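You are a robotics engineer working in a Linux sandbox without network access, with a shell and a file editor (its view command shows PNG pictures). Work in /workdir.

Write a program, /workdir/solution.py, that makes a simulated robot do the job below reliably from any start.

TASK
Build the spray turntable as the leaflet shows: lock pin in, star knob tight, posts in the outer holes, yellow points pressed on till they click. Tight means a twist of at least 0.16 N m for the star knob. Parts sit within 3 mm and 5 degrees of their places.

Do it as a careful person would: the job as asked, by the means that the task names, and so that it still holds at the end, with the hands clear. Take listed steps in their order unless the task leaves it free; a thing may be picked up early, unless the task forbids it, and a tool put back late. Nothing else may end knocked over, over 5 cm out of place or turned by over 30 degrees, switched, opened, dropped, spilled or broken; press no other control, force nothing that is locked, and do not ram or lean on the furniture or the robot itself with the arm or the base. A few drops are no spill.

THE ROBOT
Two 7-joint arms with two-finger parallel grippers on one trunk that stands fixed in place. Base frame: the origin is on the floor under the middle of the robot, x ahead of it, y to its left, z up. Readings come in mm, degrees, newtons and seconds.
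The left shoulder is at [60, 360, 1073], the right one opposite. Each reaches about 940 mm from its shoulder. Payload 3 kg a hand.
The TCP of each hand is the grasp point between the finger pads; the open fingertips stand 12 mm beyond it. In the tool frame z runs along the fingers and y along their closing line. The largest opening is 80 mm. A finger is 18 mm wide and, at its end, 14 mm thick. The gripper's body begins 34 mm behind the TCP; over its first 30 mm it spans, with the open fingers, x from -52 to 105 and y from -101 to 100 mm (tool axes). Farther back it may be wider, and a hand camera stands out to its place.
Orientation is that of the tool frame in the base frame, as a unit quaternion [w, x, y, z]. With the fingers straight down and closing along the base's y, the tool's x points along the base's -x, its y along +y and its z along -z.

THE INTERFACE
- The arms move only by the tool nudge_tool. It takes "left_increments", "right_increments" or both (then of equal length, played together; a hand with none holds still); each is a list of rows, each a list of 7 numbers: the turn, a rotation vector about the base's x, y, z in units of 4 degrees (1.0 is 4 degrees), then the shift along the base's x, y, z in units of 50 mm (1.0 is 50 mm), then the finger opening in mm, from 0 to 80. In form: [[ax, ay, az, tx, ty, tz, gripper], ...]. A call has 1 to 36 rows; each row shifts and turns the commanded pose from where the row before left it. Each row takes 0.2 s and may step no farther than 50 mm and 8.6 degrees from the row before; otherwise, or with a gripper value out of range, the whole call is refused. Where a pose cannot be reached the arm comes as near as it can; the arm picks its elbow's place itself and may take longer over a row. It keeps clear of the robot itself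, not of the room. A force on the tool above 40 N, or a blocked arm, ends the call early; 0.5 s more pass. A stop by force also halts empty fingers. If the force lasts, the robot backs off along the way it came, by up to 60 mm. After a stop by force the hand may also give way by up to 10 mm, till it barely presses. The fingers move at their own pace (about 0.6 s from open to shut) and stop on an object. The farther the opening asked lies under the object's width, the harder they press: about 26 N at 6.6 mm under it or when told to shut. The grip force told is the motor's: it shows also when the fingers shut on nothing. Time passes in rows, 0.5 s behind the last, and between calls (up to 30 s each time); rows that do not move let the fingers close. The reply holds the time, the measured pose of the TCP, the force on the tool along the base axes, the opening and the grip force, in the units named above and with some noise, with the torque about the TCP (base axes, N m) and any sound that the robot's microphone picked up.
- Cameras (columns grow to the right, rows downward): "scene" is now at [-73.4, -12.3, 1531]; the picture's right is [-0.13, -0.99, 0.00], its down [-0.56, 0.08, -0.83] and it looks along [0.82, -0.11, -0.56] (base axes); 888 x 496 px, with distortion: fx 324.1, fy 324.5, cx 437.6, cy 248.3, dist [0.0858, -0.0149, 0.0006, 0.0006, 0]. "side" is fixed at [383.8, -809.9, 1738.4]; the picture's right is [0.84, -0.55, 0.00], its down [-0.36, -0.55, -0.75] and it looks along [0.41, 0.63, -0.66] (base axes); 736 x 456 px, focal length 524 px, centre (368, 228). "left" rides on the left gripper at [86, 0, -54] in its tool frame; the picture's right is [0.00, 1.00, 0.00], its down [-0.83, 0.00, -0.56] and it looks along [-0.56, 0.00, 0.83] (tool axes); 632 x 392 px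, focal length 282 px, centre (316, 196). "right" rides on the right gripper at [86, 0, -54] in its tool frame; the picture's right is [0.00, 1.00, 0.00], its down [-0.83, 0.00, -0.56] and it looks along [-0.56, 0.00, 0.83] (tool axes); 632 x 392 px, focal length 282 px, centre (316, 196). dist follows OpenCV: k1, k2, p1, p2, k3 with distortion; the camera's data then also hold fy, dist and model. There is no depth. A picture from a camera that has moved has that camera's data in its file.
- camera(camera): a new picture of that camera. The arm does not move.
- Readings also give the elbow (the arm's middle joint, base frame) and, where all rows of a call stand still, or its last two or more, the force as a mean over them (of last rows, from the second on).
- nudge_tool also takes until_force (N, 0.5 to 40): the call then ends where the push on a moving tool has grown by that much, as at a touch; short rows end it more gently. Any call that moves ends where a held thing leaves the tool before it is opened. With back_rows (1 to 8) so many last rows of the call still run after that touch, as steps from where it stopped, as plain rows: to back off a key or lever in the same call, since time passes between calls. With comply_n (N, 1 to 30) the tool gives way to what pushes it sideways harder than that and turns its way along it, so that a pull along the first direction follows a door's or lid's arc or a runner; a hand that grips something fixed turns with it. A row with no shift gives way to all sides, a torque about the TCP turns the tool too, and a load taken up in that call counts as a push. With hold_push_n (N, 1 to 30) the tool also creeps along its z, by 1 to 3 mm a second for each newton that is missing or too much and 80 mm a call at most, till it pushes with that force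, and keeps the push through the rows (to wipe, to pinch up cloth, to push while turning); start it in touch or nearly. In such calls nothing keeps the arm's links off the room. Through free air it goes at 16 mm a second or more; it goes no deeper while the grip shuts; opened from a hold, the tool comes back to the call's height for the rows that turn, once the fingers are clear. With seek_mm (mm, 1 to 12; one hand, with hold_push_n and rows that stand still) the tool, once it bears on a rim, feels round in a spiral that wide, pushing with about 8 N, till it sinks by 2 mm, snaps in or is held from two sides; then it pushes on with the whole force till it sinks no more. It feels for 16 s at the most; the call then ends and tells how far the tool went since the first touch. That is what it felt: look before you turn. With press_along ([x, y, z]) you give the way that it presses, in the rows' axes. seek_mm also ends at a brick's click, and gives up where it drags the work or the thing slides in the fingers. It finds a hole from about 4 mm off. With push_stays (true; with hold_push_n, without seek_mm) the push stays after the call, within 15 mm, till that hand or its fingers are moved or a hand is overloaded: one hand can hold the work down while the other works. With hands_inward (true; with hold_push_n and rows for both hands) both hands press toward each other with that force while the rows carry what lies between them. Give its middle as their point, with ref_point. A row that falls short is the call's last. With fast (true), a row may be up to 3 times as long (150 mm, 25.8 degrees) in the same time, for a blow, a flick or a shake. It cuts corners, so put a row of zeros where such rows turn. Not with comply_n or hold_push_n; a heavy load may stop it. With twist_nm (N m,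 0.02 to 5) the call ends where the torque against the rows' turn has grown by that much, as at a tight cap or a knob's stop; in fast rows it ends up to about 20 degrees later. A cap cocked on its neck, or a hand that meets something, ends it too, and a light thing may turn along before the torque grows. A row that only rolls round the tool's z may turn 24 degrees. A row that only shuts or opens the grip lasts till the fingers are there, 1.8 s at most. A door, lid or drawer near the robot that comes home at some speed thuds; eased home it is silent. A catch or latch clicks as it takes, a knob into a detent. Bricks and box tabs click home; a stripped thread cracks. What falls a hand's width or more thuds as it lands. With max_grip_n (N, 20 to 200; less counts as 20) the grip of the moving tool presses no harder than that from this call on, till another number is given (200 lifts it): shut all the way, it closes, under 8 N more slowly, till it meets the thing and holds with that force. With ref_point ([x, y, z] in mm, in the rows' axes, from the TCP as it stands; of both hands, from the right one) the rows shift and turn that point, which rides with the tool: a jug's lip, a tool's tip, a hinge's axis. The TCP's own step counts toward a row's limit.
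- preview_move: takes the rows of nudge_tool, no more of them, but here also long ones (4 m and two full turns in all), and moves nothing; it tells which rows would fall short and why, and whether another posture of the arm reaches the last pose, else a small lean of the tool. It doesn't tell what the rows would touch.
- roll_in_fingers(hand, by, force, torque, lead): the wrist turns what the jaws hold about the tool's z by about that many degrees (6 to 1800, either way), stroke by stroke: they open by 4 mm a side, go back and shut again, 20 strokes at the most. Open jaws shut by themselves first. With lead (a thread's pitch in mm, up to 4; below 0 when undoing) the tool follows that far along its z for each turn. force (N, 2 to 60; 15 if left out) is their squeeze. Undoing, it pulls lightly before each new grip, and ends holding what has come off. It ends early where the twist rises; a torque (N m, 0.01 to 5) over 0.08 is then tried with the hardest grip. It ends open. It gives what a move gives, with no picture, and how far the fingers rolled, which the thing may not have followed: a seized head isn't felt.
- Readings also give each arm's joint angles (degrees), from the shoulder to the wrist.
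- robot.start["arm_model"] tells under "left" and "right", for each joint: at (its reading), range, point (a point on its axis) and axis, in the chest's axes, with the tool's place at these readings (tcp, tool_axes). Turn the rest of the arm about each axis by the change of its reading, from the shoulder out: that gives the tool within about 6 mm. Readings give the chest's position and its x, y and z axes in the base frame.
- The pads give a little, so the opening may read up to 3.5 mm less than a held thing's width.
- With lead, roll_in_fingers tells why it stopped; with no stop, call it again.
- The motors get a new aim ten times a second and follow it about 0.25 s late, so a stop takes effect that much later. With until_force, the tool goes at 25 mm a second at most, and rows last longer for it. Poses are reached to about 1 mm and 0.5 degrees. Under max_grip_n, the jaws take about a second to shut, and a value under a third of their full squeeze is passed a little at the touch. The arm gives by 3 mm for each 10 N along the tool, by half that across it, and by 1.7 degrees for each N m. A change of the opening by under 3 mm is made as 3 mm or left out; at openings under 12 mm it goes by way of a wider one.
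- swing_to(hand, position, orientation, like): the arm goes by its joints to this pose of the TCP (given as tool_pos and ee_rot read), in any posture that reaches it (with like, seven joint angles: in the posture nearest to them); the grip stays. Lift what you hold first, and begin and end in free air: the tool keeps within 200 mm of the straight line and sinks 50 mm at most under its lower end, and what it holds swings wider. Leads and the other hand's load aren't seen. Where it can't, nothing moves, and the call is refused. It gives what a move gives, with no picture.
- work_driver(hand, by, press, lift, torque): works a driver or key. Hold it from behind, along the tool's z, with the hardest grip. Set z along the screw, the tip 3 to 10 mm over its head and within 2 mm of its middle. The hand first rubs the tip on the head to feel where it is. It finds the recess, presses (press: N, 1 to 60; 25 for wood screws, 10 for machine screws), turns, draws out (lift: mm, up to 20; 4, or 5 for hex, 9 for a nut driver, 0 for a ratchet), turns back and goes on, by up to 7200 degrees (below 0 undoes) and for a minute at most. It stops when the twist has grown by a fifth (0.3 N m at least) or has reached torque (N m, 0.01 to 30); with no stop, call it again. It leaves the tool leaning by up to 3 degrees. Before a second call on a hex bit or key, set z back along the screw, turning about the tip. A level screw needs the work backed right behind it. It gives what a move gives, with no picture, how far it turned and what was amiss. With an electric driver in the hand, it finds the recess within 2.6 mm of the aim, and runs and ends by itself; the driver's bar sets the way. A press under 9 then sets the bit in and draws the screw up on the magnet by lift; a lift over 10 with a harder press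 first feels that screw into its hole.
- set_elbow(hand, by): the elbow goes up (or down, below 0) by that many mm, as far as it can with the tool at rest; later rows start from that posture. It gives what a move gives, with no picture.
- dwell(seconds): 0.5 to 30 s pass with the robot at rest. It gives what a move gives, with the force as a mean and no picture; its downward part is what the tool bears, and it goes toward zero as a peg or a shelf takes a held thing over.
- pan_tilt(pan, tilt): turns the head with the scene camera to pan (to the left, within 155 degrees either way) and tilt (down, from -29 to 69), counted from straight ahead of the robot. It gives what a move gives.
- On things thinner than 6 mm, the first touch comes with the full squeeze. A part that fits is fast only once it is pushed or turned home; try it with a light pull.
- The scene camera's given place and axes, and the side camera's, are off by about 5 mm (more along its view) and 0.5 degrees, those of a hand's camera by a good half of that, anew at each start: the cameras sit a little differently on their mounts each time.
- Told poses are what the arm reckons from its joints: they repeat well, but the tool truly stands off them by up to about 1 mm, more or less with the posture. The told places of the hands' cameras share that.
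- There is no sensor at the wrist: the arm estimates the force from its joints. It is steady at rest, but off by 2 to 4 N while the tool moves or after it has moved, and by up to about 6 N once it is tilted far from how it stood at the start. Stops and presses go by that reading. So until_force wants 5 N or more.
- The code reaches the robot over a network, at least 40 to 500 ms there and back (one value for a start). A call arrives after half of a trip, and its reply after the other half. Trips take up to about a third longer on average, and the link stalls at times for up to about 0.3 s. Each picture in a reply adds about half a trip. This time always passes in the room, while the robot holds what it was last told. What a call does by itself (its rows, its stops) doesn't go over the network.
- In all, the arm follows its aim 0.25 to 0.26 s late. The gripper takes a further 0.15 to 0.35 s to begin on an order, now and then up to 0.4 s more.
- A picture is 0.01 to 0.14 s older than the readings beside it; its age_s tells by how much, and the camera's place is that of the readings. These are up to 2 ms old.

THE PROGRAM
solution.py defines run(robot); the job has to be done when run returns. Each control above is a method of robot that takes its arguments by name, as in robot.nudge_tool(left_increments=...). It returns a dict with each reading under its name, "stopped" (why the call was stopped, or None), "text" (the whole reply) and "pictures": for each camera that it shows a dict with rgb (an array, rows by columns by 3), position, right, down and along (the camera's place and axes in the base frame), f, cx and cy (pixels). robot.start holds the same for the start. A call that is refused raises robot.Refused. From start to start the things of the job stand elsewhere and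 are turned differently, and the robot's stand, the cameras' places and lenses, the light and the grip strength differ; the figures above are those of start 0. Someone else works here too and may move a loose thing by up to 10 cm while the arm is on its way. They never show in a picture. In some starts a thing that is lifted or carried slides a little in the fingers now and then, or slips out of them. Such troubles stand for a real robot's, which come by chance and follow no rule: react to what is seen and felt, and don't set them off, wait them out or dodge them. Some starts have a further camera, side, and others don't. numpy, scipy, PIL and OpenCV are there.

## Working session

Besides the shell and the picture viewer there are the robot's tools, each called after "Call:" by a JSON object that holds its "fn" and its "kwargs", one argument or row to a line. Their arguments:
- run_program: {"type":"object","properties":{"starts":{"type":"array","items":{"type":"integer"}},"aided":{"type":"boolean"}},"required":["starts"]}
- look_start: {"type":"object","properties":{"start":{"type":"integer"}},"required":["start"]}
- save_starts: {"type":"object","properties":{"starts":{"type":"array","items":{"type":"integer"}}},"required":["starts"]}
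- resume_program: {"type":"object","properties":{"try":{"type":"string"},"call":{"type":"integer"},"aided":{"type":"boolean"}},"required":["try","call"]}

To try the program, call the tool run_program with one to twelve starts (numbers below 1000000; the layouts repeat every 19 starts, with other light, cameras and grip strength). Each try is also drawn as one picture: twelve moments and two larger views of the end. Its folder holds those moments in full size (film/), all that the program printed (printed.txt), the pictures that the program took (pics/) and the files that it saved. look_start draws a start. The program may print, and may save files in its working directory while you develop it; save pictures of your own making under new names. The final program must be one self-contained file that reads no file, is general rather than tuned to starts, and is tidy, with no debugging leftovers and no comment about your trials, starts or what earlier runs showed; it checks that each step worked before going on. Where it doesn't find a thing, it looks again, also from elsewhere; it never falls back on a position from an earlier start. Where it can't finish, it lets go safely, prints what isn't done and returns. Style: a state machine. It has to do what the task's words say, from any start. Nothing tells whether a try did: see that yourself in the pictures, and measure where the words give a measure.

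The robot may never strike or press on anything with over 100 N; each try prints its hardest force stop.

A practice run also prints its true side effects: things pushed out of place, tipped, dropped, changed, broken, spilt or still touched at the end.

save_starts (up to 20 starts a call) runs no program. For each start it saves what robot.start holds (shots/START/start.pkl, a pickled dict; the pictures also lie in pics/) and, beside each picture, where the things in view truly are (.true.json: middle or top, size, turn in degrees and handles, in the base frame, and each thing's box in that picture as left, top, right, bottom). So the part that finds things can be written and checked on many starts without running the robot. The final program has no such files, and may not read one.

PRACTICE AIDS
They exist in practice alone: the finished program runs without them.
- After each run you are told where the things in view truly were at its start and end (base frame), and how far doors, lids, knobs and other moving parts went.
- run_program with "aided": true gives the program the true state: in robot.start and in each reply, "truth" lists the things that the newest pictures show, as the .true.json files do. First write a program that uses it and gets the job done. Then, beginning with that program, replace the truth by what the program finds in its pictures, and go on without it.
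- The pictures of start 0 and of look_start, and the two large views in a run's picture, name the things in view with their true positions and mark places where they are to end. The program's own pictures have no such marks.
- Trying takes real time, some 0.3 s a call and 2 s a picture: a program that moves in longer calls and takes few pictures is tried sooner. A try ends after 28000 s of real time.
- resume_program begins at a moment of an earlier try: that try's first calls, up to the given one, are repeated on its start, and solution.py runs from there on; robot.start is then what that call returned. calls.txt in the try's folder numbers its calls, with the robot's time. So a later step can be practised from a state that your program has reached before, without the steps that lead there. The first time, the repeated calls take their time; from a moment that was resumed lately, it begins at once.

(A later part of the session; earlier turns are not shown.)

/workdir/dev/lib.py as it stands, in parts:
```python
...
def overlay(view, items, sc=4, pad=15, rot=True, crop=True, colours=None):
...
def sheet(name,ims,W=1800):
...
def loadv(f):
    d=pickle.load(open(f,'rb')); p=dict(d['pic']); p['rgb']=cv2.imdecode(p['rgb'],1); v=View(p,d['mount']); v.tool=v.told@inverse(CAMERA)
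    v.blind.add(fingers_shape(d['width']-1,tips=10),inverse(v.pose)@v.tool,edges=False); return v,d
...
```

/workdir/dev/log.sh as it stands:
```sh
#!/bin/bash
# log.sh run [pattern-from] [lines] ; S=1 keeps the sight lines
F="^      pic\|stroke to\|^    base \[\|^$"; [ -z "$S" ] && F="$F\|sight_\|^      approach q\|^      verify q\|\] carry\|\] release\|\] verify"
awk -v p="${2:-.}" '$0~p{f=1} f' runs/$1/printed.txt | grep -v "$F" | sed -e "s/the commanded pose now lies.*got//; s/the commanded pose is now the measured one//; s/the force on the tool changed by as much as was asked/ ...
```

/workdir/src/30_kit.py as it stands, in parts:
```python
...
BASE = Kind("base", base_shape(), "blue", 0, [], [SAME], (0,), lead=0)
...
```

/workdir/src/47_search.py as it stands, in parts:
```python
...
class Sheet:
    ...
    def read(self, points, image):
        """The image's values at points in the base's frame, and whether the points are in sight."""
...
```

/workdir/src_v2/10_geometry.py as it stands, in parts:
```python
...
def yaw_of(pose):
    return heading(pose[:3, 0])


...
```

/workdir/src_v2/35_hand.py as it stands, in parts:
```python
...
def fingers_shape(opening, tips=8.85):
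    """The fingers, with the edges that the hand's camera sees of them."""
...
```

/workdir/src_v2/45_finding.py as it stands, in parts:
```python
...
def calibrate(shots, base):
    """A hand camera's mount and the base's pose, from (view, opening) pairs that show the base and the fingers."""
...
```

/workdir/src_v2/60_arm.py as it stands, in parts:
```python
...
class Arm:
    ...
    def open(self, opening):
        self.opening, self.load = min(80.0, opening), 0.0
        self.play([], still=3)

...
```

```bash
cd /workdir; cat src/47_search.py src/50_room.py
```

```text
# ----------------------------------------------------------------------------
# Searching the bench for loose parts, however they lie
# ----------------------------------------------------------------------------

@dataclass
class Find:
    score: float
    pose: np.ndarray
    on_stand: bool = False


@functools.lru_cache(maxsize=None)
def probes(kind, on_stand):
    """Points just under a part's skin, counted from its middle, at which its colour should show."""
    points = kind.shape.skin(-1.0, 2.0 if kind.size < 50 else 5.0)
    points = points[~kind.shape.contains(points, -1.6)]
    if on_stand:
        points = points[points[:, 2] + kind.raised > kind.stand.corners()[:, 2].max()]
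    return np.float32(np.random.default_rng(0).permutation(points)[:140] - kind.middle)


def on_board(points):
    """1 on the board, and less off it, where other things stand about."""
    x, y = points[..., 0], np.abs(points[..., 1])
    return np.clip(1 - np.max([BOARD_X[0] + 20 - x, x - BOARD_X[1] + 20, y - BOARD_Y[1] + 10], axis=0) / 60, 0.65, 1)


class Sheet:
    """A picture with its colours counted from the board's, and the height of what is known to stand in it."""

    def __init__(self, view, bench):
        self.view, self.bench = view, bench
        self.to_camera = np.float32(inverse(view.pose) @ bench)
        self.tops = np.full(view.size[::-1], -99, np.float32)
        self.taken = np.zeros(view.size[::-1], bool)
        self.blind = cv2.dilate(np.uint8(view.silhouette(view.blind, view.pose)), np.ones((5, 5))) > 0
        self.blind |= view.silhouette(LEAFLET, bench)
        colours = colours_of(view)
        bare = view.silhouette(Shape().box((BOARD_X[0] + 10, 120), BOARD_Y, (-1, 0)), bench)
        bare &= ~self.blind & ~view.silhouette(Shape().round([(100, 0), (100, 50)]), bench)
        self.colours = colours - np.median(colours[bare if bare.any() else ~self.blind], axis=0)
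        self.likeness = None

    def cover(self, shape, pose):
        for solid in shape.solids:
            piece = Shape().solid(*solid)
            inside = self.view.silhouette(piece, pose)
            self.tops[inside] = np.maximum(self.tops[inside], carry(inverse(self.bench) @ pose, solid[2])[:, 2].max())

    def tint(self, colour, known):
        """Marks where the colour shows, apart from known things that show it too."""
        low, high = np.array(COLOURS[colour], np.float32).T
        margins = np.minimum(self.colours - low, high - self.colours) / np.float32([0.15, 0.04, 0.05])
        self.likeness = np.clip(0.5 + margins, 0, 1).prod(2)
        for shape, pose in known:
            inside = self.view.silhouette(shape, pose)
            if inside.any() and self.likeness[inside].mean() > 0.25:
                self.likeness[cv2.dilate(np.uint8(inside), np.ones((3, 3))) > 0] = 0

    def spill(self, shape, pose):
        """The colour's values just outside a shape's outline."""
        inside = np.uint8(self.view.silhouette(shape, pose))
        border = cv2.dilate(inside, np.ones((13, 13))) > cv2.dilate(inside, np.ones((5, 5)))
        return self.likeness[border & ~self.blind]

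    def read(self, points, image):
        """The image's values at points in the base's frame, and whether the points are in sight."""
        pixels = self.view.pixels(points @ self.to_camera[:3, :3].T + self.to_camera[:3, 3])
        column, row = np.moveaxis(np.clip(pixels + 0.5, 0, self.view.size - 1).astype(int), -1, 0)
        values = image[row, column]
        hidden = self.blind[row, column] | (self.tops[row, column] > points[..., 2] + 3) & (values < 0.5)
        return values, self.view.inside(pixels, 0) & ~hidden


class Search:
    """Finds parts by their colour in several pictures, and then by their edges."""
    SURE, LIKELY = 0.45, 0.3
    LEVELS = (8, 20, 34, 48, 64, 82, 100, 120)
    FREE = (3, 3, 3, 5, 5, 5)

    def __init__(self, views, bench, known):
        self.bench, self.known = bench, []
        self.sheets = [Sheet(view, bench) for view in views]
        self.random = np.random.default_rng(0)
        x, y = np.arange(BOARD_X[0] - 50, BOARD_X[1] + 80, 4), np.arange(BOARD_Y[0] - 120, BOARD_Y[1] + 120, 4)
        cells = np.float32(np.stack(np.meshgrid(x, y, self.LEVELS), -1).reshape(-1, 3))
        self.cells = cells[Room(bench, known, fenced=False).over(carry(bench, cells)) > -4]
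        for thing in known:
            self.know(*thing)

    def know(self, shape, pose):
        self.known.append((shape, pose))
        for sheet in self.sheets if shape is not LEAFLET else ():
            sheet.cover(shape, pose)

    def tint(self, kind):
        alikes = [other.shape for other in KINDS if other.colour in LOOK_ALIKE[kind.colour]]
        alikes += [other.stand for other in KINDS if "beech" in LOOK_ALIKE[kind.colour]]
        for sheet in self.sheets:
            sheet.tint(kind.colour, [thing for thing in self.known if thing[0] in alikes])

    def spots(self, kind):
        """Points of the base's frame that show the part's colour from all sides, the likeliest first."""
        total, count = 0, 0.4
        for sheet in self.sheets:
            size = round(kind.width * (2 if kind is PLATTER else 0.7))
            near, far = (cv2.blur(sheet.likeness, (side, side)) for side in (size, 4 * size))
            values, seen = sheet.read(self.cells, np.maximum(near - 0.8 * far, 0))
            total, count = total + np.sqrt(values) * seen, count + seen
        strength = (total / count) ** 2 * (count > 1) * on_board(self.cells) ** 2 * (1 - self.cells[:, 2] / 400)
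        while strength.max() > 0.07:
            spot = self.cells[strength.argmax()]
            yield spot
            strength[np.linalg.norm((self.cells - spot) * (1, 1, 0.3), axis=1) < max(kind.width, 0.6 * kind.size)] = 0

    def shows(self, point):
        """Whether two pictures show a point of the robot's frame, and its surroundings, in the open."""
        around = carry(inverse(self.bench), point) + [(0, 0, 5), (20, 0, 5), (-20, 0, 5), (0, 20, 5), (0, -20, 5)]
        return sum(sheet.read(around, sheet.tops * 0)[1].all() for sheet in self.sheets) > 1

    def best_sheets(self, points):
        seeing = [sheet for sheet in self.sheets if sheet.read(points, sheet.likeness)[1].mean() > 0.4]
        return sorted(seeing, key=lambda sheet: np.linalg.norm(carry(sheet.to_camera, points.mean(0))))[:3]

    @staticmethod
    def fill(sheets, points):
        """How much of each set of points shows the colour."""
        total, count = 0.0, 0.15 * points.shape[-2]
        for sheet in sheets:
            values, seen = sheet.read(points, sheet.likeness)
            total, count = total + (values * seen).sum(-1), count + seen.sum(-1)
        return total / count

    def climb(self, sheets, kind, poses, spread, on_stand):
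        """Lets poses in the base's frame wander to where the part's colour is; returns the best few."""
        points = probes(kind, on_stand)
        poses = np.array(poses) @ shift(*kind.middle)
        for scale in np.geomspace(1, 0.1, 14):
            steps = self.random.normal(size=(len(poses), 14, 6)) * spread * scale
            steps[:, 0] = 0
            tried = np.repeat(poses[:, None], 14, 1)
            turns_ = Rotation.from_rotvec(steps[..., 3:].reshape(-1, 3), degrees=True).as_matrix()
            tried[..., :3, :3] = turns_.reshape(-1, 14, 3, 3) @ tried[..., :3, :3]
            tried[..., :3, 3] += steps[..., :3]
            placed = points @ np.float32(tried[..., :3, :3]).swapaxes(-1, -2) + np.float32(tried[..., None, :3, 3])
            fills = self.fill(sheets, placed) * on_board(placed[..., ::10, :]).mean(-1) + np.minimum(placed[..., 2].min(-1), 0) / 20
            poses, fills = tried[np.arange(len(poses)), fills.argmax(1)], fills.max(1)
            keep = np.argsort(-fills)[:len(poses) if scale > 0.5 else 10]
            poses, fills = poses[keep], fills[keep]
        best = []
        for pose, fill in zip(poses @ shift(*-kind.middle), fills):
            if all(not alike(kind, pose, other, 6, 25) for _, other in best):
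                best.append((fill, pose))
        return best[:2]

    def judge(self, sheets, kind, pose, on_stand=False, free=False, doubts=True):
        """Fits a pose in the robot's frame to the edges, and scores it by edges and colour."""
        views = [sheet.view for sheet in sheets]
        around = self.known + ([(kind.stand, raised(pose, -kind.raised))] if on_stand else [])
        spread = self.FREE if free else LEVEL
        pose, share = refine(views, kind.shape, pose, spread, around, reaches=(8, 5, 3, 2))
        if doubts and 0.15 < share < 0.6:
            pose, share = refine(views, kind.shape, pose, spread, around, None, (5, 3, 2), grid((-5, 0, 5), (-5, 0, 5)))
        if doubts and len(kind.doubts) > 1 and share > 0.15:
            pose, _ = refine(views, kind.shape, pose, (3, 0.01, 0.01, 0.01, 0.01, 4), around, pose, (5, 3), kind.doubts)
            pose, share = refine(views, kind.shape, pose, spread, around, reaches=(4, 3, 2))
        middle = pose @ shift(*kind.middle)
        skin, shown = carry(middle, probes(kind, False)), carry(inverse(self.bench) @ middle, probes(kind, on_stand))
        fill = self.fill(sheets, shown)
        in_sight = np.any([sheet.read(shown, sheet.likeness)[1] for sheet in sheets], axis=0).mean()
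        spill = np.concatenate([sheet.spill(kind.shape, pose) for sheet in sheets] + [[0]]).mean()
        others = merged(thing for thing in self.known if thing[0] is not kind.stand)
        borne = not free or skin[:, 2].min() < self.bench[2, 3] + 5 or merged(self.known).contains(skin, 6).any()
        score = share * min(1.0, fill / 0.5) * min(1.0, 1.15 - spill, 0.25 + in_sight) * on_board(shown).mean()
        score *= (others.contains(skin, -2).mean() < 0.15) * (1 if borne else 0.6)
        DEBUG2.append((kind.name, round(score, 2), round(share, 2), round(float(fill), 2), round(spill, 2), borne, free, on_stand, shown.mean(0), round(lean_of(pose))))
        return Find(score, pose, on_stand)

    def examine(self, kind, spot, free):
        """The best account of a coloured spot: a part on its stand or lying on the board, or else in any pose."""
        sheets, long = self.best_sheets(spot[None]), kind.size > 100
        swing = 600 / max(kind.size, 25)
        judged, best = [], Find(0.0, SAME)

        def centred(pose, point, slide=0.0):
            return shift(*(point - carry(pose, kind.middle + (slide * kind.size, 0, 0))) * (1, 1, free)) @ pose

        def starts(attitudes):
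            for attitude, slide in itertools.product(attitudes, (-0.7, -0.35, 0, 0.35, 0.7) if long else (0,)):
                upright = abs(attitude[2, 2]) > 0.99
                for yaw in range(0, 180, 15) if long else (0,) if upright else range(0, 360, 45):
                    yield centred(turn(z=yaw) @ attitude, spot, slide)

        def better(pose, on_stand, as_handed_out):
            if best.score > 0.62 and not free or any(alike(kind, pose, other, 2, 8) for other in judged):
                return best
            judged.append(pose)
            found = self.judge(sheets, kind, self.bench @ pose, on_stand, free)
            found.score *= 1 if as_handed_out else 0.85
            return max(best, found, key=lambda find: find.score)

        if free:
            attitudes = kind.rests if kind.size > 50 else [turn(x=lean) for lean in range(0, 181, 45)]
            families = [([attitude], (6, 6, 9, swing, swing, swing), False) for attitude in attitudes]
        else:
            families = [([shift(z=kind.raised)], (8, 8, 0, 0, 0, 0), True)] if kind.stand else []
            families += [([rest], (8, 8, 0, 0, 0, swing), False) for rest in kind.rests]
        guesses = [(*guess, on_stand, i == 0 and not free) for i, (attitudes, spread, on_stand) in enumerate(families)
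                   if sheets for guess in self.climb(sheets, kind, list(starts(attitudes)), np.array(spread), on_stand)]
        for fill, *guess in guesses:
            if fill > max(0.2, 0.75 * max(other[0] for other in guesses)):
                best = better(*guess)
        if not free and not best.on_stand and best.score > 0.2:
            lying = inverse(self.bench) @ best.pose
            for rest, yaw in itertools.product(kind.rests, (yaw_of(lying), yaw_of(lying) + 180)):
                pose = centred(turn(z=yaw) @ rest, carry(lying, kind.middle))
                best = better(pose, False, rest is kind.rests[0] and not kind.stand)
        return best

    def accept(self, kind, find):
        self.know(kind.shape, find.pose)
        if find.on_stand:
            self.know(kind.stand, raised(find.pose, -kind.raised))

    def confirm(self, kind, pose, free=False):
        """The part near a pose where it was before, or None."""
        self.tint(kind)
        sheets = self.best_sheets(carry(inverse(self.bench) @ pose, probes(kind, False) + kind.middle))
        if not sheets:
            return None
        found = self.judge(sheets, kind, pose, free=free, doubts=kind is KNOB and free)
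        return found if found.score > (self.LIKELY if free else self.SURE) else None

    def find(self, kind, count):
        """Up to count finds; they count as known from then on."""
        finds, unsure = [], []
        for free in (False, True):
            tried, most = [], 3 - len(finds)
            while len(finds) < count and len(tried) < most + len(finds):
                self.tint(kind)
                spots = (spot for spot in self.spots(kind) if all(gap(shift(*spot), old) > 15 for old in tried))
                spot = next(spots, None)
                if spot is None:
                    break
                tried.append(shift(*spot))
                found = self.examine(kind, spot, free)
                DEBUG.append((kind.name, spot, found))
                (finds if found.score > self.SURE else unsure).append(found)
                if found.score > self.SURE:
                    self.accept(kind, found)
        for found in sorted(unsure, key=lambda find: -find.score):
            apart = all(not alike(kind, found.pose, other.pose, kind.width, 180) for other in finds)
            if len(finds) < count and found.score > self.LIKELY and apart:
                finds.append(found)
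                self.accept(kind, found)
        return finds
DEBUG2=[]
DEBUG=[]
# ----------------------------------------------------------------------------
# Room to move: heights over the bench, the arms' reach, and ways between poses
# ----------------------------------------------------------------------------

BOARD_X, BOARD_Y = (-145, 215), (-430, 430)
LEAFLET = Shape().prism([(131, 0), (305, 0), (305, 314), (280, 314), (131, 60)], (-210, 210), turn(x=90))
OUT_OF_REACH = 50.0


class Room:
    """The height of the things on the bench, as a grid in the base's frame."""
    CELL = 1.5
    CORNER = np.array([-330.0, -660.0])
    COUNT = (500, 880)
    TO_GRID = np.diag([1 / CELL, 1 / CELL, 1, 1]) @ shift(*-CORNER)

    def __init__(self, bench, things, fenced=True):
        self.bench = bench
        x, y = (self.CORNER[i] + self.CELL * np.arange(self.COUNT[i]) for i in (0, 1))
        self.cells = np.stack(np.broadcast_arrays(x[:, None], y, 0.0), -1)
        off_board = np.maximum(np.abs(y) - BOARD_Y[1] - 15, x[:, None] - BOARD_X[1] - 15)
        self.heights = np.where(off_board > 80, 160, np.maximum(0.4 * off_board, 0)).astype(np.float32)
        self.heights[(x < BOARD_X[0] - 30) | (not fenced)] = 0
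        for shape, pose in things:
            for solid in Shape().add(shape, inverse(bench) @ pose, edges=False).solids:
                self._stack(*solid)
        self.grown = {0: self.heights}

    def _stack(self, normals, offsets, corners):
        low = np.maximum((corners.min(0)[:2] - self.CORNER) // self.CELL, 0).astype(int)
        high = np.maximum((corners.max(0)[:2] - self.CORNER) // self.CELL + 2, 0).astype(int)
        patch = np.s_[low[0]:high[0], low[1]:high[1]]
        feet = self.cells[patch]
        tops = spans(normals, offsets, feet.reshape(-1, 3), 2)[1]
        self.heights[patch] = np.fmax(self.heights[patch], tops.reshape(feet.shape[:2]))

    def grown_by(self, margin):
        if margin not in self.grown:
            self.grown[margin] = cv2.dilate(self.heights, np.ones((2 * round(margin / self.CELL) + 1,) * 2))
        return self.grown[margin]

    def over(self, points, margin=0):
        """How far points of the robot's frame lie over the highest thing within the margin."""
        x, y, z = carry(self.TO_GRID @ inverse(self.bench), points).T
        i, j = (np.clip(np.round(v).astype(int), 0, count - 1) for v, count in zip((x, y), self.COUNT))
        return z - self.grown_by(margin)[i, j]

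    def lift(self, poses, points, margin=0):
        """How far each pose has to rise for the points to be clear; below 0 where they are."""
        local = np.float32(self.TO_GRID @ inverse(self.bench) @ np.reshape(poses, (-1, 4, 4)))
        points, lifts = np.float32(np.c_[points, np.ones(len(points))].T), [np.zeros(0)]
        for first in range(0, len(local), 100):
            x, y, z = (local[first:first + 100, axis] @ points for axis in range(3))
            under = cv2.remap(self.grown_by(margin), y, x, cv2.INTER_NEAREST, borderMode=cv2.BORDER_REPLICATE)
            lifts.append((under - z).max(1))
        return np.concatenate(lifts)


class Reach:
    """How hard it is for an arm to hold its tool at poses, from a model of its wrist."""
    TOOL_LENGTH, WRIST_OFFSET = 207.0, 88.0
    MOST_LEAN = 75

    def __init__(self, model, chest):
        self.shoulder = chest + model["point"][0]
        self.roll_range = model["range"][6]
        self.roll_sense = math.copysign(1, np.dot(model["axis"][6], model["tool_axes"][2]))

    def wrist(self, poses, room):
        """The last joint's angle, the place of the wrist, and how far that has to rise to be clear."""
        x, z = poses[:, :3, 0], poses[:, :3, 2]
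        flange = poses[:, :3, 3] - self.TOOL_LENGTH * z
        back = self.shoulder - flange
        back = unit(back - z * (back * z).sum(1, keepdims=True))
        angle = self.roll_sense * np.degrees(np.arctan2((np.cross(back, x) * z).sum(1), (back * x).sum(1)))
        middle, place = np.mean(self.roll_range), flange + self.WRIST_OFFSET * back
        depth = 85 + 60 * np.abs(np.cross(back, z)[:, 2])
        return wrap(angle - middle) + middle, place, depth - room.over(place, 60)

    def strain(self, poses, room, farthest=708):
        poses = np.reshape(poses, (-1, 4, 4))
        roll, wrist, lift = self.wrist(poses, room)
        stretch = np.linalg.norm(wrist - self.shoulder, axis=1)
        spare = np.minimum(roll - self.roll_range[0], self.roll_range[1] - roll)
        lean = np.degrees(np.arccos(np.clip(-poses[:, 2, 2], -1, 1)))
        beyond = np.max([stretch - farthest, 235 - stretch, 14 - spare, lean - self.MOST_LEAN, lift - 0.1], axis=0)
        cost = (np.maximum(stretch - 660, 0) / 30) ** 2 + (np.maximum(310 - stretch, 0) / 40) ** 2
        cost += (np.maximum(50 - spare, 0) / 30) ** 2 + (roll / 200) ** 2 + (lean / 20) ** 2 + lean / 40
        return cost + (beyond > 0) * (OUT_OF_REACH + beyond)


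def leaning(yaw, lean):
    """The tool turned by yaw and then leant by a level rotation vector."""
    return turn(lean[0], lean[1]) @ turn(z=yaw) @ DOWN


def yaw_and_lean(tool):
    axis = np.cross(-UP, tool[:3, 2])
    lean = unit(axis) * math.degrees(math.atan2(np.linalg.norm(axis), -tool[2, 2]))
    return yaw_of(turn(*-lean) @ tool @ DOWN), lean


def route(room, reach, start, end, points):
    """Poses that lead from above start to above end, with the points clear of the room."""
    (yaw, lean), (end_yaw, end_lean) = yaw_and_lean(start), yaw_and_lean(end)
    a, b = start[:3, 3], end[:3, 3]
    inward = unit((reach.shoulder - (a + b) / 2) * (1, 1, 0))
    short_way = wrap(end_yaw - yaw)
    options = []
    for swing, bow in itertools.product((short_way, short_way - math.copysign(360, short_way)), (0, 70, 150, -70)):
        length = max(np.linalg.norm(b - a) + 2 * abs(bow), 3 * abs(swing), 3 * np.linalg.norm(end_lean - lean))
        t = np.linspace(0, 1, int(length / 12) + 2)
        poses = np.array([leaning(yaw + s * swing, lean + s * (end_lean - lean)) for s in t])
        poses[:, :3, 3] = a + t[:, None] * (b - a) + np.sin(math.pi * t)[:, None] * bow * inward
        z = poses[:, 2, 3] + np.maximum(room.lift(poses, points, 4.5), reach.wrist(poses, room)[2]).clip(0)
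        z = (z - 0.8 * length * np.abs(t - t[:, None])).max(1)
        poses[:, 2, 3] = np.minimum(np.maximum.accumulate(z), np.maximum.accumulate(z[::-1])[::-1])
        cost = reach.strain(poses, room).max() + length / 200 + z.max() / 60
        options.append((cost, poses))
    return min(options, key=lambda option: option[0])[1]


def viewpoints(reach, room, target, yaw, distance):
    """The easiest pose from which the hand's camera sees a point past the fingers, and its cost."""
    out = heading(target - reach.shoulder)
    poses, costs = [], []
    for swing, lean, farther in itertools.product((0, 25, -25, 50, -50), range(-20, 41, 10), (0, 40, 80)):
        tool = leaning(yaw + swing, lean * toward(out - 90))
        seen = carry(CAMERA, (distance + farther) * unit([0, -0.15, 1]))
        tool[:3, 3] = target - tool[:3, :3] @ seen
        poses.append(tool)
        costs.append(abs(swing) / 20 + farther / 40)
    costs = np.array(costs) + reach.strain(poses, room)
    low = np.array(poses)[:, 2, 3] < room.bench[2, 3] + 150
    costs += OUT_OF_REACH * (low | (room.lift(poses, hand_points(80, 20, 20)) > 0))
    return poses[costs.argmin()], costs.min()
```

```bash
cd /workdir; cat src/55_plan.py src/60_arm.py
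```

```text
# ----------------------------------------------------------------------------
# Choosing a grasp that suits both where a part lies and where it has to go
# ----------------------------------------------------------------------------

OPEN_BY, LET_GO_BY = 14, 8
LOOK_FROM = 45.0
STROKE = 60


@dataclass(eq=False)
class Grip:
    """The tool's pose in the part's frame, the width between the fingers, and what it lacks in firmness."""
    pose: np.ndarray
    width: float
    cost: float = 0.0


@dataclass
class Move:
    """The part goes from source to goal: the seat of a step or, with no step, a spot on the board."""
    cost: float
    arm: "Arm" = None
    grip: Grip = None
    source: np.ndarray = None
    goal: np.ndarray = None
    step: Step = None


@dataclass
class Station:
    """For each arm and grip, what it costs to have the part at a place, and which of its like poses it then has."""
    costs: np.ndarray
    poses: np.ndarray
    step: Step = None


@functools.lru_cache(maxsize=None)
def grips_of(kind):
    grips = []
    for hold in kind.holds:
        hand = hand_points(hold.width + LET_GO_BY, 0.5, 3)
        line, length = np.linspace(*hold.line, 60), math.dist(*hold.line)
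        for tilt, back in itertools.product(hold.tilts, (0, 3, 5.5, 8)):
            pose = hold.frame @ turn(y=tilt) @ DOWN @ shift(z=-back)
            x, _, z = carry(inverse(pose), line).T
            firm, slight = (np.mean((np.abs(x) < 8) & (-5 < z) & (z < tip)) * length for tip in (6.6, 10.5))
            if slight > 1 and not kind.shape.contains(carry(pose, hand)).any():
                weakness = 1 - min(1, firm / min(8, 0.9 * length))
                grips.append(Grip(pose, hold.width, hold.cost + back / 4 + abs(tilt) / 100 + 9 * weakness ** 2))
    return grips


def crowding(room, tools, width, spare):
    """What it costs to have the hand at these poses, opened by spare more than a width; infinite if it has no room."""
    costs = 8 * tools[:, 2, 1] ** 2
    checks = [(finger_points(width, 0.5), np.inf), (hand_points(width + LET_GO_BY, 0.5, 2.5), np.inf),
              (hand_points(width + spare, 1.5, 5), 1.5), (hand_points(width + spare, 3, 10), 0.5)]
    for points, penalty in checks:
        fitting = np.flatnonzero(np.isfinite(costs))
        costs[fitting[room.lift(tools[fitting], points) > 0]] += penalty
    return costs


def free_places(room, kind, rests):
    """Poses in which a part could lie on bare spots of the board, to either side of the base."""
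    reach = np.abs(kind.shape.corners() - kind.middle)[:, 1:].max() + 25
    skin = kind.shape.skin(6, 6)
    for side in (1, -1):
        spots = [shift(x, y * side) for x in range(-100, 121, 20) for y in range(160, 401, 20)]
        spots = room.bench @ np.array(sorted(spots, key=lambda spot: gap(spot, shift(-20, 230 * side))))
        bare = spots[room.over(spots[:, :3, 3], reach) > -1]
        bare = list(bare[:1]) + [spot for spot in bare if gap(spot, bare[0]) > 90][:1]
        for spot, rest in itertools.product(bare, rests):
            for yaw in (0,) if abs(rest[2, 2]) > 0.99 and kind.is_round else range(0, 360, 45):
                place = spot @ turn(z=yaw) @ shift(*-carry(rest, kind.middle)[:2]) @ rest
                if room.lift(raised(place, 10), skin, 4.5)[0] < 0.5:
                    yield place


class Planner:
    """Plans for one part, which is left out of the room. Poses of the tool near those that were tried cost more."""
    DETOUR, OUT_OF_TURN = 8.0, 3.0

    def __init__(self, arms, room, kind, grips=None, tried=()):
        self.arms, self.room, self.kind, self.tried = arms, room, kind, tried
        self.grips = grips or grips_of(kind)
        self.frames = np.array([grip.pose for grip in self.grips])
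        self.widths = np.array([grip.width for grip in self.grips])
        self.own = np.array([[arm.fee + grip.cost for grip in self.grips] for arm in arms])

    def station(self, place, budget, spare=OPEN_BY, rise=LOOK_FROM, drops=(0,), strokes=(0,)):
        """The hand has to be able to rise from the place, to let go by one of the drops above it, and to turn."""
        spins, budget = np.array(self.kind.spins), np.minimum(budget, OUT_OF_REACH) + 0 * self.own
        poses, drops = np.concatenate([raised(place, drop) @ spins for drop in drops]), np.repeat(drops, len(spins))
        _, slope, down = np.einsum("pi,gij->jgp", poses[:, 2, :3], self.frames[:, :3, :3])
        g, p = np.nonzero((down < -0.2) & (np.abs(slope) < 0.4) & (budget.max(0) > 0)[:, None])
        worst = np.zeros((len(self.arms), len(g)))
        for stroke in strokes:
            tools = poses[p] @ turn(z=stroke) @ self.frames[g]
            risen = tools + (rise - drops[p])[:, None, None] * (shift(z=1) - SAME)
            costs = np.array([np.maximum(arm.reach.strain(tools, self.room), arm.reach.strain(risen, self.room, 713))
                              for arm in self.arms]) + 2 * drops[p] / max(self.kind.drop, 1)
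            for tool in self.tried:
                misses = np.abs(tools - tool)
                costs += 3 * ((misses[:, :3, :3].max((1, 2)) < 0.4) & (misses[:, :3, 3].max(1) < 4))
            for width in set(self.widths):
                some = (np.maximum(costs, worst) < budget[:, g]).any(0) & (self.widths[g] == width)
                costs[:, some] += crowding(self.room, tools[some], width, spare)
            worst = np.maximum(worst, costs)
        table = np.full((*self.own.shape, len(poses)), np.inf)
        table[:, g, p] = np.where(worst < budget[:, g], worst, np.inf)
        return Station(table.min(2), poses[table.argmin(2)])

    def seat(self, step, budget, place=None, extra=0.0):
        kind = self.kind
        station = self.station(step.place if place is None else place, budget - extra, LET_GO_BY, kind.lead + 15,
                               np.linspace(0, kind.drop, 7 if kind.drop else 1),
                               (0, -STROKE / 2, -STROKE) if kind is KNOB else (0,))
        return Station(station.costs + extra, station.poses, step)

    def cheapest(self, source, ends):
        costs = np.array([self.own + source.costs + end.costs for end in ends])
        end, *best = np.unravel_index(costs.argmin(), costs.shape)
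        if np.isinf(costs.min()):
            return Move(np.inf)
        return Move(costs.min(), self.arms[best[0]], self.grips[best[1]], source.poses[tuple(best)],
                    ends[end].poses[tuple(best)], ends[end].step)

    def to_seat(self, pose, steps, limit):
        """The first move of the cheapest way to one of the seats, by up to three stops on the board."""
        def seats(budget):
            return [self.seat(step, budget, extra=self.OUT_OF_TURN * i) for i, step in enumerate(steps)]

        source = self.station(pose, limit - self.own)
        direct = self.cheapest(source, seats(limit - self.own - source.costs))
        left = min(limit, direct.cost) - self.DETOUR - (self.own + source.costs).min()
        if left < 2:
            return direct
        rests = [rest for lean, rest in zip(self.kind.leans, self.kind.rests)
                 if lean == self.kind.leans[0] or 60 < lean < min(lean_of(pose) + 5, 110)]
        stops = [self.station(place, left - self.own) for place in free_places(self.room, self.kind, rests)]
        last = ends = seats(left - self.own)
        for _ in range(3):
            onward = self.own + np.min([end.costs for end in ends], axis=0)
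            ends = last + [Station(stop.costs + self.DETOUR + (stop.costs + onward).min(), stop.poses) for stop in stops]
        best = min(direct, self.cheapest(source, ends), key=lambda move: move.cost)
        return best if best.cost < limit else Move(np.inf)

    def drag(self, pose):
        """A way to draw a hemmed-in part into the open under the shut fingers: the arm and the tool's two ends."""
        room, kind = self.room, self.kind
        skin = carry(pose, kind.shape.skin(0, 2))
        top = skin[skin[:, 2] > skin[:, 2].max() - 0.8].mean(0)
        crowd = cv2.GaussianBlur(np.minimum(room.heights, 60), (0, 0), 16)
        hand, options = hand_points(0, 1.5, 5), []
        for angle in range(0, 360, 30):
            way = [shift(*toward(angle) * length) for length in (0, 10, 20, 30, 40)]
            blocked = np.maximum(room.lift(way[1:], skin[::7]) - 2, 0).sum() / 4
            end = (carry(inverse(room.bench) @ way[-1], top)[:2] - room.CORNER) / room.CELL
            cost = blocked + crowd[tuple(np.clip(end, 0, np.array(room.COUNT) - 1).astype(int))] / 2
            options.append((cost + 30 * (1 - on_board(carry(inverse(room.bench) @ way[-1], top))), way))
        leans = [(0, 0)] + [lean * toward(a) for lean in (20, 40) for a in range(0, 360, 45)]
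        tools = np.array([leaning(yaw, lean) for yaw in range(0, 360, 30) for lean in leans])
        tips = (tools[:, :3, :3] @ hand_points(0, 0, 0).T)
        lowest = tips[:, 2] < tips[:, 2].min(1, keepdims=True) + 0.5
        tools[:, :3, 3] = top - (tips * lowest[:, None]).sum(2) / lowest.sum(1, keepdims=True)
        best = (OUT_OF_REACH, None, None, None)
        for (cost, way), arm in itertools.product(sorted(options, key=lambda option: option[0])[:4], self.arms):
            costs = cost + arm.fee + np.max([arm.reach.strain(step @ tools, room) for step in way[::4]], axis=0)
            for i in np.argsort(costs):
                if costs[i] < best[0] and room.lift(np.array(way) @ tools[i], hand).max() < 0:
                    best = (costs[i], arm, tools[i], way[-1] @ tools[i])
        return best[1:]
# ----------------------------------------------------------------------------
# An arm
# ----------------------------------------------------------------------------

class Trouble(Exception):
    """Something did not work; the text says what was seen or felt."""


def between(start, end, step, degrees=8.0):
    """The poses after start on the straight way to end."""
    length, angle = np.linalg.norm(end[:3, 3] - start[:3, 3]), np.linalg.norm(rotation_between(start, end))
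    count = math.ceil(max(length / step, angle / degrees, 1e-6))
    return [blend(start, end, (i + 1) / count) for i in range(count)]


class Arm:
    def __init__(self, robot, name):
        self.robot, self.name, self.readings = robot, name, robot.start
        self.reach = Reach(robot.start["arm_model"][name], np.array(robot.start["chest position"], float))
        self.aim = self.tool
        self.opening = min(80.0, self.width)
        self.mount = None
        self.fee = 2.0
        self.load = 0.0

    def reading(self, key):
        return np.array(self.readings[f"{self.name}_{key}"], float)

    @property
    def tool(self):
        pose = shift(*self.reading("tool_pos"))
        pose[:3, :3] = Rotation.from_quat(np.roll(self.reading("ee_rot"), -1)).as_matrix()
        return pose

    @property
    def width(self):
        return float(self.reading("width"))

    def heard(self, sound):
        return any(line.startswith("heard") and sound in line for line in self.readings["text"].splitlines())

    def play(self, poses, still=0, **options):
        """Runs through the poses; returns why it stopped early, or None. Unasked stops are trouble."""
        poses = [self.aim, *poses]
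        poses += poses[-1:] * still
        for first in range(0, len(poses) - 1, 36):
            some = poses[first:first + 37]
            rows = [np.r_[rotation_between(a, b) / 4, (b - a)[:3, 3] / 50, self.opening].tolist()
                    for a, b in zip(some, some[1:])]
            self.readings = self.robot.nudge_tool(**{f"{self.name}_increments": rows}, **options)
            stop = self.readings["stopped"]
            self.aim = self.tool if stop or "hold_push_n" in options else some[-1]
            if self.load and (self.width < self.load - 6 or "left the tool" in (stop or "")):
                self.load = 0.0
                raise Trouble("the part has left the fingers")
            if stop and not options:
                raise Trouble(stop)
            if stop:
                return stop
        return None

    def glide(self, pose, step=15.0, still=0, **options):
        return self.play(between(self.aim, pose, step), still, **options)

    def settle(self, pose, tolerance=0.35):
        """Goes to a pose and takes out what the arm lags behind it."""
        self.glide(pose, still=1)
        for _ in range(4):
            miss, angle = pose[:3, 3] - self.tool[:3, 3], rotation_between(self.tool, pose)
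            if np.linalg.norm(miss * (1, 1, 0.6)) < tolerance and np.linalg.norm(angle) < 0.6:
                return
            if np.linalg.norm(miss) > 20 or np.linalg.norm(angle) > 7:
                break
            self.aim = blend(pose, self.tool, 0.6 if np.linalg.norm(miss) < 3 else 1.0)
            self.play([pose], still=1)
        if np.linalg.norm(pose[:3, 3] - self.tool[:3, 3]) > 2:
            self.aim = self.tool
            raise Trouble(f"the {self.name} arm did not reach its pose")

    def travel(self, room, end, opening=None, cargo=np.zeros((0, 3))):
        """Rises, and crosses to the lowest clear pose at or above the end."""
        openings = {round(self.width / 4) * 4, round((opening or self.width) / 4) * 4}
        points = np.vstack([hand_points(width, 8, 10) for width in openings] + [cargo])
        way = route(room, self.reach, self.aim, end, points)
        self.glide(way[0], 12.0)
        self.opening = self.opening if opening is None else opening
        way = list(way[:-1:2]) + [way[-1]]
        self.play([pose for a, b in zip(way, way[1:]) for pose in between(a, b, 36.0, 8.4)], still=1)
        if np.linalg.norm((self.tool - self.aim)[:3, 3]) > 4:
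            self.settle(way[-1], 2.0)

    def is_wound_up(self):
        return np.abs(self.reading("joint angles")[[0, 2, 4]]).max() > 115

    def unwind(self):
        """Takes the middle posture for the pose that the tool has; this needs free air."""
        self.readings = self.robot.swing_to(hand=self.name, position=self.reading("tool_pos").tolist(),
                                            orientation=self.reading("ee_rot").tolist(), like=[0, 0, 0, 90, 0, 90, 0])
        self.aim = self.tool

    def open(self, opening):
        self.opening, self.load = min(80.0, opening), 0.0
        self.play([], still=3)

    def shut(self, expected):
        """Grips; it is trouble if the fingers stop far from the expected width."""
        self.opening = 0.0
        self.play([], still=4)
        if not expected - 4 < self.width < expected + 2.5:
            raise Trouble(f"the fingers stopped at {self.width:.1f} mm, not at {expected:.0f}")
        self.load = self.width

    def look(self):
        view = View(self.robot.camera(camera=self.name)["pictures"][self.name], self.mount)
        view.tool = view.told @ inverse(CAMERA)
        view.blind.add(fingers_shape(self.width - 1, tips=10), inverse(view.pose) @ view.tool, edges=False)
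        return view
```

```bash
cd /workdir; S=1 dev/log.sh 017_start20 . 70
```

```text
[0 t0 c2.0] find_base 
[60 t90 c51.5] survey 
 platter [122.07 318.93 22.51] lean 1 err [ 3.01 -2.06 2.55] tilt 0
 roller [-81.76 271.92 14. ] lean 90 err [ 3.79 -1.38 -1.97] tilt 90
 roller [-81.63 331.22 14. ] lean 90 err [ 4.42 -0.08 -1.97] tilt 90
 roller [-82.01 389.47 14. ] lean 90 err [ 4.52 0.17 -1.97] tilt 90
 roller [-81.52 213.75 14. ] lean 90 err [ 3.56 -1.54 -1.97] tilt 90
 star knob [-11.72 265.35 13.4 ] lean 0 err [ 3.78 -1.53 -1.57] tilt 0
 post [ -28.9 -271.16 23. ] lean 0 err [ 1.17 -0.88 -1.97] tilt 0
 post [ 28.05 -270.48 23. ] lean 0 err [ 2.12 -0.67 -1.97] tilt 0
 post [ 84.38 -269.88 23. ] lean 0 err [ 2.46 -0.54 -1.97] tilt 0
 post [ -85.58 -271.86 23. ] lean 0 err [ 0.48 -1.11 -1.97] tilt 0
 point [ 27.18 -206.48 17. ] lean 0 err [113.77 0.34 -1.97] tilt 0
 point [ 84.2 -205.68 17. ] lean 0 err [170.81 0.66 -1.97] tilt 0
 point [ -29.64 -207.22 17. ] lean 0 err [56.96 0.07 -1.97] tilt 0
 point [ -86.45 -208.11 17. ] lean 0 err [ 0.14 -0.35 -1.97] tilt 0
 lock pin [-11.01 202.78 24. ] lean 0 err [ 3.97 -2.1 -1.97] tilt 0
 bushing [-12.64 388.69 20. ] lean 0 err [ 3.88 -1.19 -1.97] tilt 0
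 washer [-11.7 330.33 9. ] lean 0 err [ 4.33 -1.54 -1.96] tilt 0
 long arm [ 50.49 -390.18 12.89] lean 2 err [ 0.57 -0.55 1.93] tilt 0
 short arm [ 15.56 -331.3 9. ] lean 0 err [ 1.13 -1.38 -1.97] tilt 0
 SEARCH platter 0.00; platter 0.00; platter 0.08; platter 0.56; roller 0.45; roller 0.50; roller 0.60; roller 0.57; roller 0.00; roller 0.00; roller 0.32; roller 0.00; roller 0.00; star knob
[60 t90 c0.3] choose == roller 1 in its fork: right cost 1.3 grip [3. 0. 0.] yaw -1 lean 0 -> yaw -0 lean 0
 approach q0.43 d [-0.71 0.33 0. ] r [ 0. 0. -2.21]
[63 t127 c0.2] approach err [ 2.85 -1.21 -1.97] tilt 90
[69 t138 c0.0] grasp w 27.0 gf 41 q [42. 33. 9. 83. -6. 64. 55.]
[72 t144 c0.1] carry 
 sight_held q0.31 d [ 0.26 -0.4 0.97] r [ 0. 0.62 -0.01]
 sight_held q0.68 d [-3.68 -0.07 2.97] r [0. 0.53 0.95]
[73 t144 c0.1] align inhand [-0. 0. 0. 0. 0. 0.] seat [0. 0. 0.]
[76 t148 c0.1] carry 
 sight_held q0.70 d [ 0.05 0.03 -0.05] r [0. 0.09 0.08]
 sight_host q0.08 d [-0.23 1.7 -0.17] r [ 0. 0. -1.35]
[78 t150 c0.1] align inhand [-0.05 0.03 0.06 -0. 0.09 -0.08] seat [0. 0. 0.]
 #79 ["row 7 (right hand): TOUCH; "] [674.3, -40.2, 1031.1] [-1.2, -0.4, 0.8]
 #80 SEEK ['the right : [-3.7, 4.7, -22.3]', 'row 3 (right hand): SANK; '] [670.5, -35.7, 1008.9] [-0.9, 0.2, 0.7]
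 sight_held q0.07 d [-0.07 -0.14 -0.09] r [-0. -0.04 0. ]
 sight_held q0.10 d [-4.65 0.58 -0.23] r [-0.17 -5.94 -0.08]
 sight_held q0.10 d [-9.33 -0.17 4.44] r [ -0.3 -10.27 0.03]
[81 t159 c0.3] insert inhand [-0.05 0.03 0.06 -0. 0.09 -0.08] seat [0. 0. 0.] at [-3.43 4.8 -3.26] q [25. 28. 4. 89. -2. 62. 31.]
[84 t165 c0.0] release 
 sight_host q0.07 d [-1.11 1.02 0.03] r [ 0. -0. -0.6]
 verify q0.05 d [0.09 0.17 0.01] r [-0. 0.09 -0.17]
roller 1 in its fork: off by [0.1 0.2 0. ], share 0.05
verify: the roller is not seen to be home
[86 t168 c0.0] recover 
[98 t182 c1.2] survey 
 roller [59.1 4.34 37.03] lean 87 err [-0.56 -0.11 3.06] tilt 90
 SEARCH platter 0.05; platter 0.00; platter 0.06; platter 0.03; platter 0.03; platter 0.00 missing ['platter']
[142 t249 c33.7] survey 
 platter [121.6 317.57 22.23] lean 1 err [ 2.53 -3.41 2.26] tilt 0
 roller [57.61 4.04 38.98] lean 83 err [-2.05 -0.4 5.01] tilt 90
 roller [-82.09 270.1 14. ] lean 90 err [ 3.45 -3.19 -1.97] tilt 90
 roller [-82.7 328.39 14. ] lean 90 err [ 3.32 -2.9 -1.97] tilt 90
 lock pin [-12.17 206.55 24. ] lean 0 err [ 2.85 1.68 -1.97] tilt 0
 short arm [ 15.4 -331.24 9. ] lean 0 err [ 0.97 -1.32 -1.97] tilt 0
 SEARCH platter 0.00; platter 0.00; platter 0.00; platter 0.55; roller 0.44; roller 0.43; roller 0.00; roller 0.29; roller 0.30; roller 0.00; lock pin 0.00; lock pin 0.18; lock pin 0.60; sho
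[142 t249 c1.1] choose == roller 2 in its fork: left cost 1.9 grip [2.95 0. 0.52] yaw 1 lean 10 -> yaw -90 lean 10
 approach q0.56 d [-1.4 1.34 0. ] r [-0. 0. -1.92]
[147 t290 c0.2] approach err [ 2.97 -0.39 -1.97] tilt 90
[156 t305 c0.0] grasp w 27.0 gf 41 q [ 12. -12. -11. 148. -5. 34. 4.]
[159 t312 c0.1] carry 
 sight_held q0.29 d [-0.07 -0.63 0.56] r [-0.61 0. 0. ]
 sight_held q0.68 d [0.03 1.94 2.83] r [-1.34 0. 0.05]
 sight_host q0.19 d [-1.19 0.08 0. ] r [-0. 0. -2.61]
[165 t318 c0.1] align inhand [ 1.48 0.03 -3.13 -0.01 -1.34 -0.05] seat [0. 0. 0.]
 #166 ["row 6 (left hand): TOUCH; "] [608.7, 20.5, 1030.7] [0.2, 2.0, 2.9]
 #167 SEEK ['the left : [1.0, 5.1, -3.2]', 'row 3 (left hand): SANK; '] [609.8, 25.7, 1027.4] [1.0, -1.0, 1.6]
 sight_held q0.64 d [-0.02 0.09 0.07] r [-0.34 0. 0.02]
 sight_held q0.65 d [-0. 0.21 0.13] r [-0.51 0.01 0.14]
```

```bash
cd /workdir; for s in 21 22 24 25 26 28 29 30 31 33 35; do echo "== $s: $(grep -m1 '^    base \[' runs/017_start$s/printed.txt)"; grep -h "^[a-z_]*: \|stopped .* short\|no grasp\|did not click\|giving up\|not seen there" runs/017_start$s/printed.txt | cut -c1-110 | uniq -c | head -14; tail -n 3 runs/017_start$s/printed.txt | grep -o "^\[[0-9]* t[0-9]*" ; done
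```

```text
== 21:     base [ 296.64 -558.89  976.91] yaw -45.14 right [ 0.15  0.08 -2.22 -0.04  0.18  0.34]
[611 t1136
[613 t1140
== 22:     base [605.2   15.35 975.68] yaw -0.04 left [-0.31 -2.5   5.92 -0.14  0.08  0.31]
      1 the lock pin stopped 16.1 mm short of its seat
      1 approach: the hand's camera does not show the base where it was expected
      1 survey: the hand's camera does not show the base where it was expected
      1 approach: the hand's camera does not show the base where it was expected
      1 survey: the hand's camera does not show the base where it was expected
      1 approach: the hand's camera does not show the base where it was expected
      1 survey: the hand's camera does not show the base where it was expected
      1 approach: the hand's camera does not show the base where it was expected
      1 survey: the hand's camera does not show the base where it was expected
      1 approach: the hand's camera does not show the base where it was expected
      1 survey: the hand's camera does not show the base where it was expected
      1 approach: the hand's camera does not show the base where it was expected
[634 t857
== 24:     base [755.08 -84.54 977.62] yaw 0.19 left [-3.7   0.43 -5.01 -0.41  0.15  0.01] right [ 0.74  1.29  2.41 -0.1  -0.32  0.01]
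      2 align: the roller has slid too far in the fingers
      1 survey: the right arm did not reach its pose
      1 no grasp suits the roller as it lies
      1 giving up: roller 4 in its fork did not work in 14 tries
[966 t1762
== 25:     base [705.05 -84.62 975.87] yaw 0.12 left [ 3.14  0.06  3.79 -0.53 -0.09 -0.11] right [-3.73  0.94 -1.07 -0.2   0.12 -0.25]
[831 t1543
[833 t1549
== 26:     base [654.84 -85.59 976.49] yaw -0.07 left [-0.64 -0.29  3.31 -0.    0.01  0.11] right [ 2.69  0.86 -3.79 -0.37  0.33 -0.04]
[631 t1218
[633 t1224
== 28:     base [604.72 -84.69 975.99] yaw -0.13 left [-1.27 -2.1   3.16 -0.19  0.18  0.26] right [ 0.93  1.4  -6.38 -0.09 -0.17  0.38]
      1 approach: the platter is not where it was
      1 tighten: the knob does not get tight
[688 t1141
[690 t1146
== 29:     base [ 604.6  -135.42  975.39] yaw -0.09 left [ 1.06  1.67  0.38  0.17 -0.28  0.02] right [ 1.83  0.95  0.04  0.06  0.36 -0.36]
[670 t1339
[672 t1345
== 30:     base [754.17 -35.36 975.75] yaw 0.27 left [-0.32 -0.32  6.58 -0.21  0.02 -0.32] right [ 1.81 -2.94 -0.07  0.09  0.16  0.12]
      1 align: the roller has slid too far in the fingers
      1 verify: the short arm is not seen to be home
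      1 the star knob stopped 5.2 mm short of its seat
      1 align: the left arm did not reach its pose
      1 tighten: the fingers stopped at 31.6 mm, not at 36
[1004 t1996
[1006 t2003
== 31:     base [705.21 -34.05 976.02] yaw 0.11 left [-1.5  -0.82 -4.26 -0.38  0.05  0.31] right [-0.97 -1.01 -2.58 -0.28 -0.2   0.21]
      1 align: the roller has slid too far in the fingers
      1 the short arm stopped 14.5 mm short of its seat
      1 tighten: the fingers stopped at 38.9 mm, not at 36
     13 no grasp suits the star knob as it lies
      1 giving up: star knob tight did not work in 14 tries
[598 t989
== 33:     base [ 604.62 -134.56  977.11] yaw -0.18 left [-0.81 -0.52 -3.21 -0.13 -0.14  0.25] right [-0.32 -2.17 -0.45 -0.33 -0.36  0.24]
      1 approach: the platter is not where it was
      1 the point did not click
      1 verify: the point is not seen to be home
      1 the point did not click
      1 verify: the point is not seen to be home
      1 the point did not click
      1 verify: the point is not seen to be home
      1 the point did not click
      1 verify: the point is not seen to be home
      1 the point did not click
      1 verify: the point is not seen to be home
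      1 the point did not click
      1 verify: the point is not seen to be home
      1 the point did not click
[1100 t1856
== 35:     base [655.11  14.72 976.04] yaw -0.04 left [ 0.08 -1.54  0.39 -0.33  0.02  0.09] right [ 0.88 -1.68 -0.31  0.04 -0.12  0.2 ]
      1 verify: the roller is not seen to be home
      1 carry: the part has left the fingers
      1 approach: the long arm is not where it was
[690 t1141
[692 t1147
```

```bash
cd /workdir; cat dev/lib.py; ls runs/017_start20 | head -30; grep -m3 '^    base \[' runs/017_start20/printed.txt
```

```text
import pickle,sys,glob,json,time,os
for f in sorted(glob.glob('/workdir/src/*.py')): exec(compile(open(f).read(),f,'exec'))
np.set_printoptions(precision=2,suppress=True,linewidth=170)
def overlay(view, items, sc=4, pad=15, rot=True, crop=True, colours=None):
    im=cv2.resize(view.rgb[:,:,::-1].astype(np.uint8),None,fx=sc,fy=sc,interpolation=cv2.INTER_CUBIC)
    allp=[np.zeros((0,2))]
    for i,(shape,pose) in enumerate(items):
        _,px,_=visible_edges(view,shape,inverse(view.pose)@pose,limit=5000)
        allp.append(px)
        for p in px[::1 if sc>2 else 2]:
            q=np.round((p+0.5)*sc-0.5).astype(int); im[q[1],q[0]:q[0]+(2 if sc>2 else 1)]=colours[i] if colours else (0,255,0)
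    allp=np.vstack(allp)
    if len(allp) and crop:
        lo=(np.maximum(allp.min(0)-pad,0)*sc).astype(int); hi=((allp.max(0)+pad)*sc).astype(int)
        im=im[lo[1]:hi[1],lo[0]:hi[0]]
    return np.ascontiguousarray(im[::-1,::-1]) if rot else im
def sheet(name,ims,W=1800):
    rows=[];cur=[];w=0
    for i in ims:
        if i.shape[1]>W: i=i[:,:W]
        if w+i.shape[1]>W and cur: rows.append(cur);cur=[];w=0
        cur.append(i);w+=i.shape[1]
    rows.append(cur);out=[]
    for r in rows:
        H=max(i.shape[0] for i in r); m=np.hstack([np.pad(i,((0,H-i.shape[0]),(0,0),(0,0))) for i in r]); out.append(m)
    W=max(m.shape[1] for m in out)
    cv2.imwrite(f'/workdir/pics/{name}.png',np.vstack([np.pad(m,((0,0),(0,W-m.shape[1]),(0,0))) for m in out]))
LAYOUT={1:(605,-35),4:(605,-35),0:(755,-85),5:(755,-85),8:(755,-85),11:(755,-35),13:(755,-35),6:(705,-85),15:(705,-85),18:(705,-85),12:(705,-35),7:(655,-85),17:(655,-85),16:(655,15),3:(605,15),9:(605,-85),10:(605,-135),14:(605,-135)}
def true_base(start):
    k=start%19
    return shift(296.8,-558.3,976)@turn(z=-45) if k==2 else shift(*LAYOUT[k],976)
def true_parts(B):
    L=[(ROLLER,shift(-80,y,14)@turn(y=90)) for y in (211,269,327,385)]
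    L+=[(BUSHING,shift(-10,385)),(PLATTER,shift(125,315)),(PIN,shift(-10,200,1)),(LONG_ARM,shift(50,-395)),(SHORT_ARM,shift(15,-335)),(WASHER,shift(-10,327,7)),(KNOB,shift(-10,262)@turn(z=90))]
    L+=[(POST,shift(-85+56*i,-275,1)) for i in range(4)]+[(CONE,shift(-85+56*i,-212)) for i in range(4)]
    return [(k,B@p) for k,p in L]
def loadv(f):
    d=pickle.load(open(f,'rb')); p=dict(d['pic']); p['rgb']=cv2.imdecode(p['rgb'],1); v=View(p,d['mount']); v.tool=v.told@inverse(CAMERA)
    v.blind.add(fingers_shape(d['width']-1,tips=10),inverse(v.pose)@v.tool,edges=False); return v,d
def show(v,sc=1): return cv2.resize(np.ascontiguousarray(v.rgb[::-1,::-1,::-1]).astype(np.uint8),None,fx=sc,fy=sc,interpolation=cv2.INTER_CUBIC)
calls.txt
film
film.png
pics
printed.txt
s060.pkl
s142.pkl
s208.pkl
s254.pkl
s287.pkl
s361.pkl
s401.pkl
s429.pkl
s453.pkl
s522.pkl
s545.pkl
s621.pkl
s657.pkl
s675.pkl
s693.pkl
solution.py
u000.pkl
u086.pkl
u098.pkl
u196.pkl
u242.pkl
u307.pkl
u319.pkl
u389.pkl
u466.pkl
    base [608.31 -39.97 974.03] yaw -0.47 left [ 3.58 -0.03 -6.21 -0.98 -0.18 -0.18] right [ 0.1  -0.82  0.2  -0.53  0.08 -0.31]
    base [608.31 -39.97 974.03] yaw -0.47 left [ 3.58 -0.03 -6.21 -0.98 -0.18 -0.18] right [ 0.1  -0.82  0.2  -0.53  0.08 -0.31]
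    base [608.31 -39.97 974.03] yaw -0.47 left [ 3.58 -0.03 -6.21 -0.98 -0.18 -0.18] right [ 0.1  -0.82  0.2  -0.53  0.08 -0.31]
```

```bash
cd /workdir; ls runs/017_start20/v0*.pkl | head -12; cat > dev/t10.py <<'EOF'
exec(open('/workdir/dev/lib.py').read())
R=sys.argv[1]; st=int(R.split('start')[1])
fs=sorted(glob.glob(f'/workdir/runs/{R}/v*.pkl'))[:4]
shots=[]; ims=[]
for f in fs:
    v,d=loadv(f); shots.append((v,d['width']))
base0=d['parts'][0][1]; print('first guess',base0[:3,3],yaw_of(base0))
m,b,s=calibrate(shots,base0); print(b[:3,3],yaw_of(b),s,m[:3,3])
for v,w in shots:
    v.pose=v.told@m
    ims.append(overlay(v,[(BASE.shape,b),(fingers_shape(w),v.tool)],sc=2,crop=False)[100:,200:1100])
sheet('a',ims)
EOF
python3 dev/t10.py 017_start20
```

```text
runs/017_start20/v006.pkl
runs/017_start20/v010.pkl
runs/017_start20/v014.pkl
runs/017_start20/v018.pkl
runs/017_start20/v022.pkl
runs/017_start20/v026.pkl
runs/017_start20/v030.pkl
runs/017_start20/v036.pkl
runs/017_start20/v040.pkl
runs/017_start20/v044.pkl
runs/017_start20/v048.pkl
runs/017_start20/v052.pkl
first guess [611.52 -48.35 968.95] -0.31179832578724703
[608.31 -39.97 974.03] -0.47373049727893685 0.32986311051013584 [ 3.58 -0.03 -6.21]
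```

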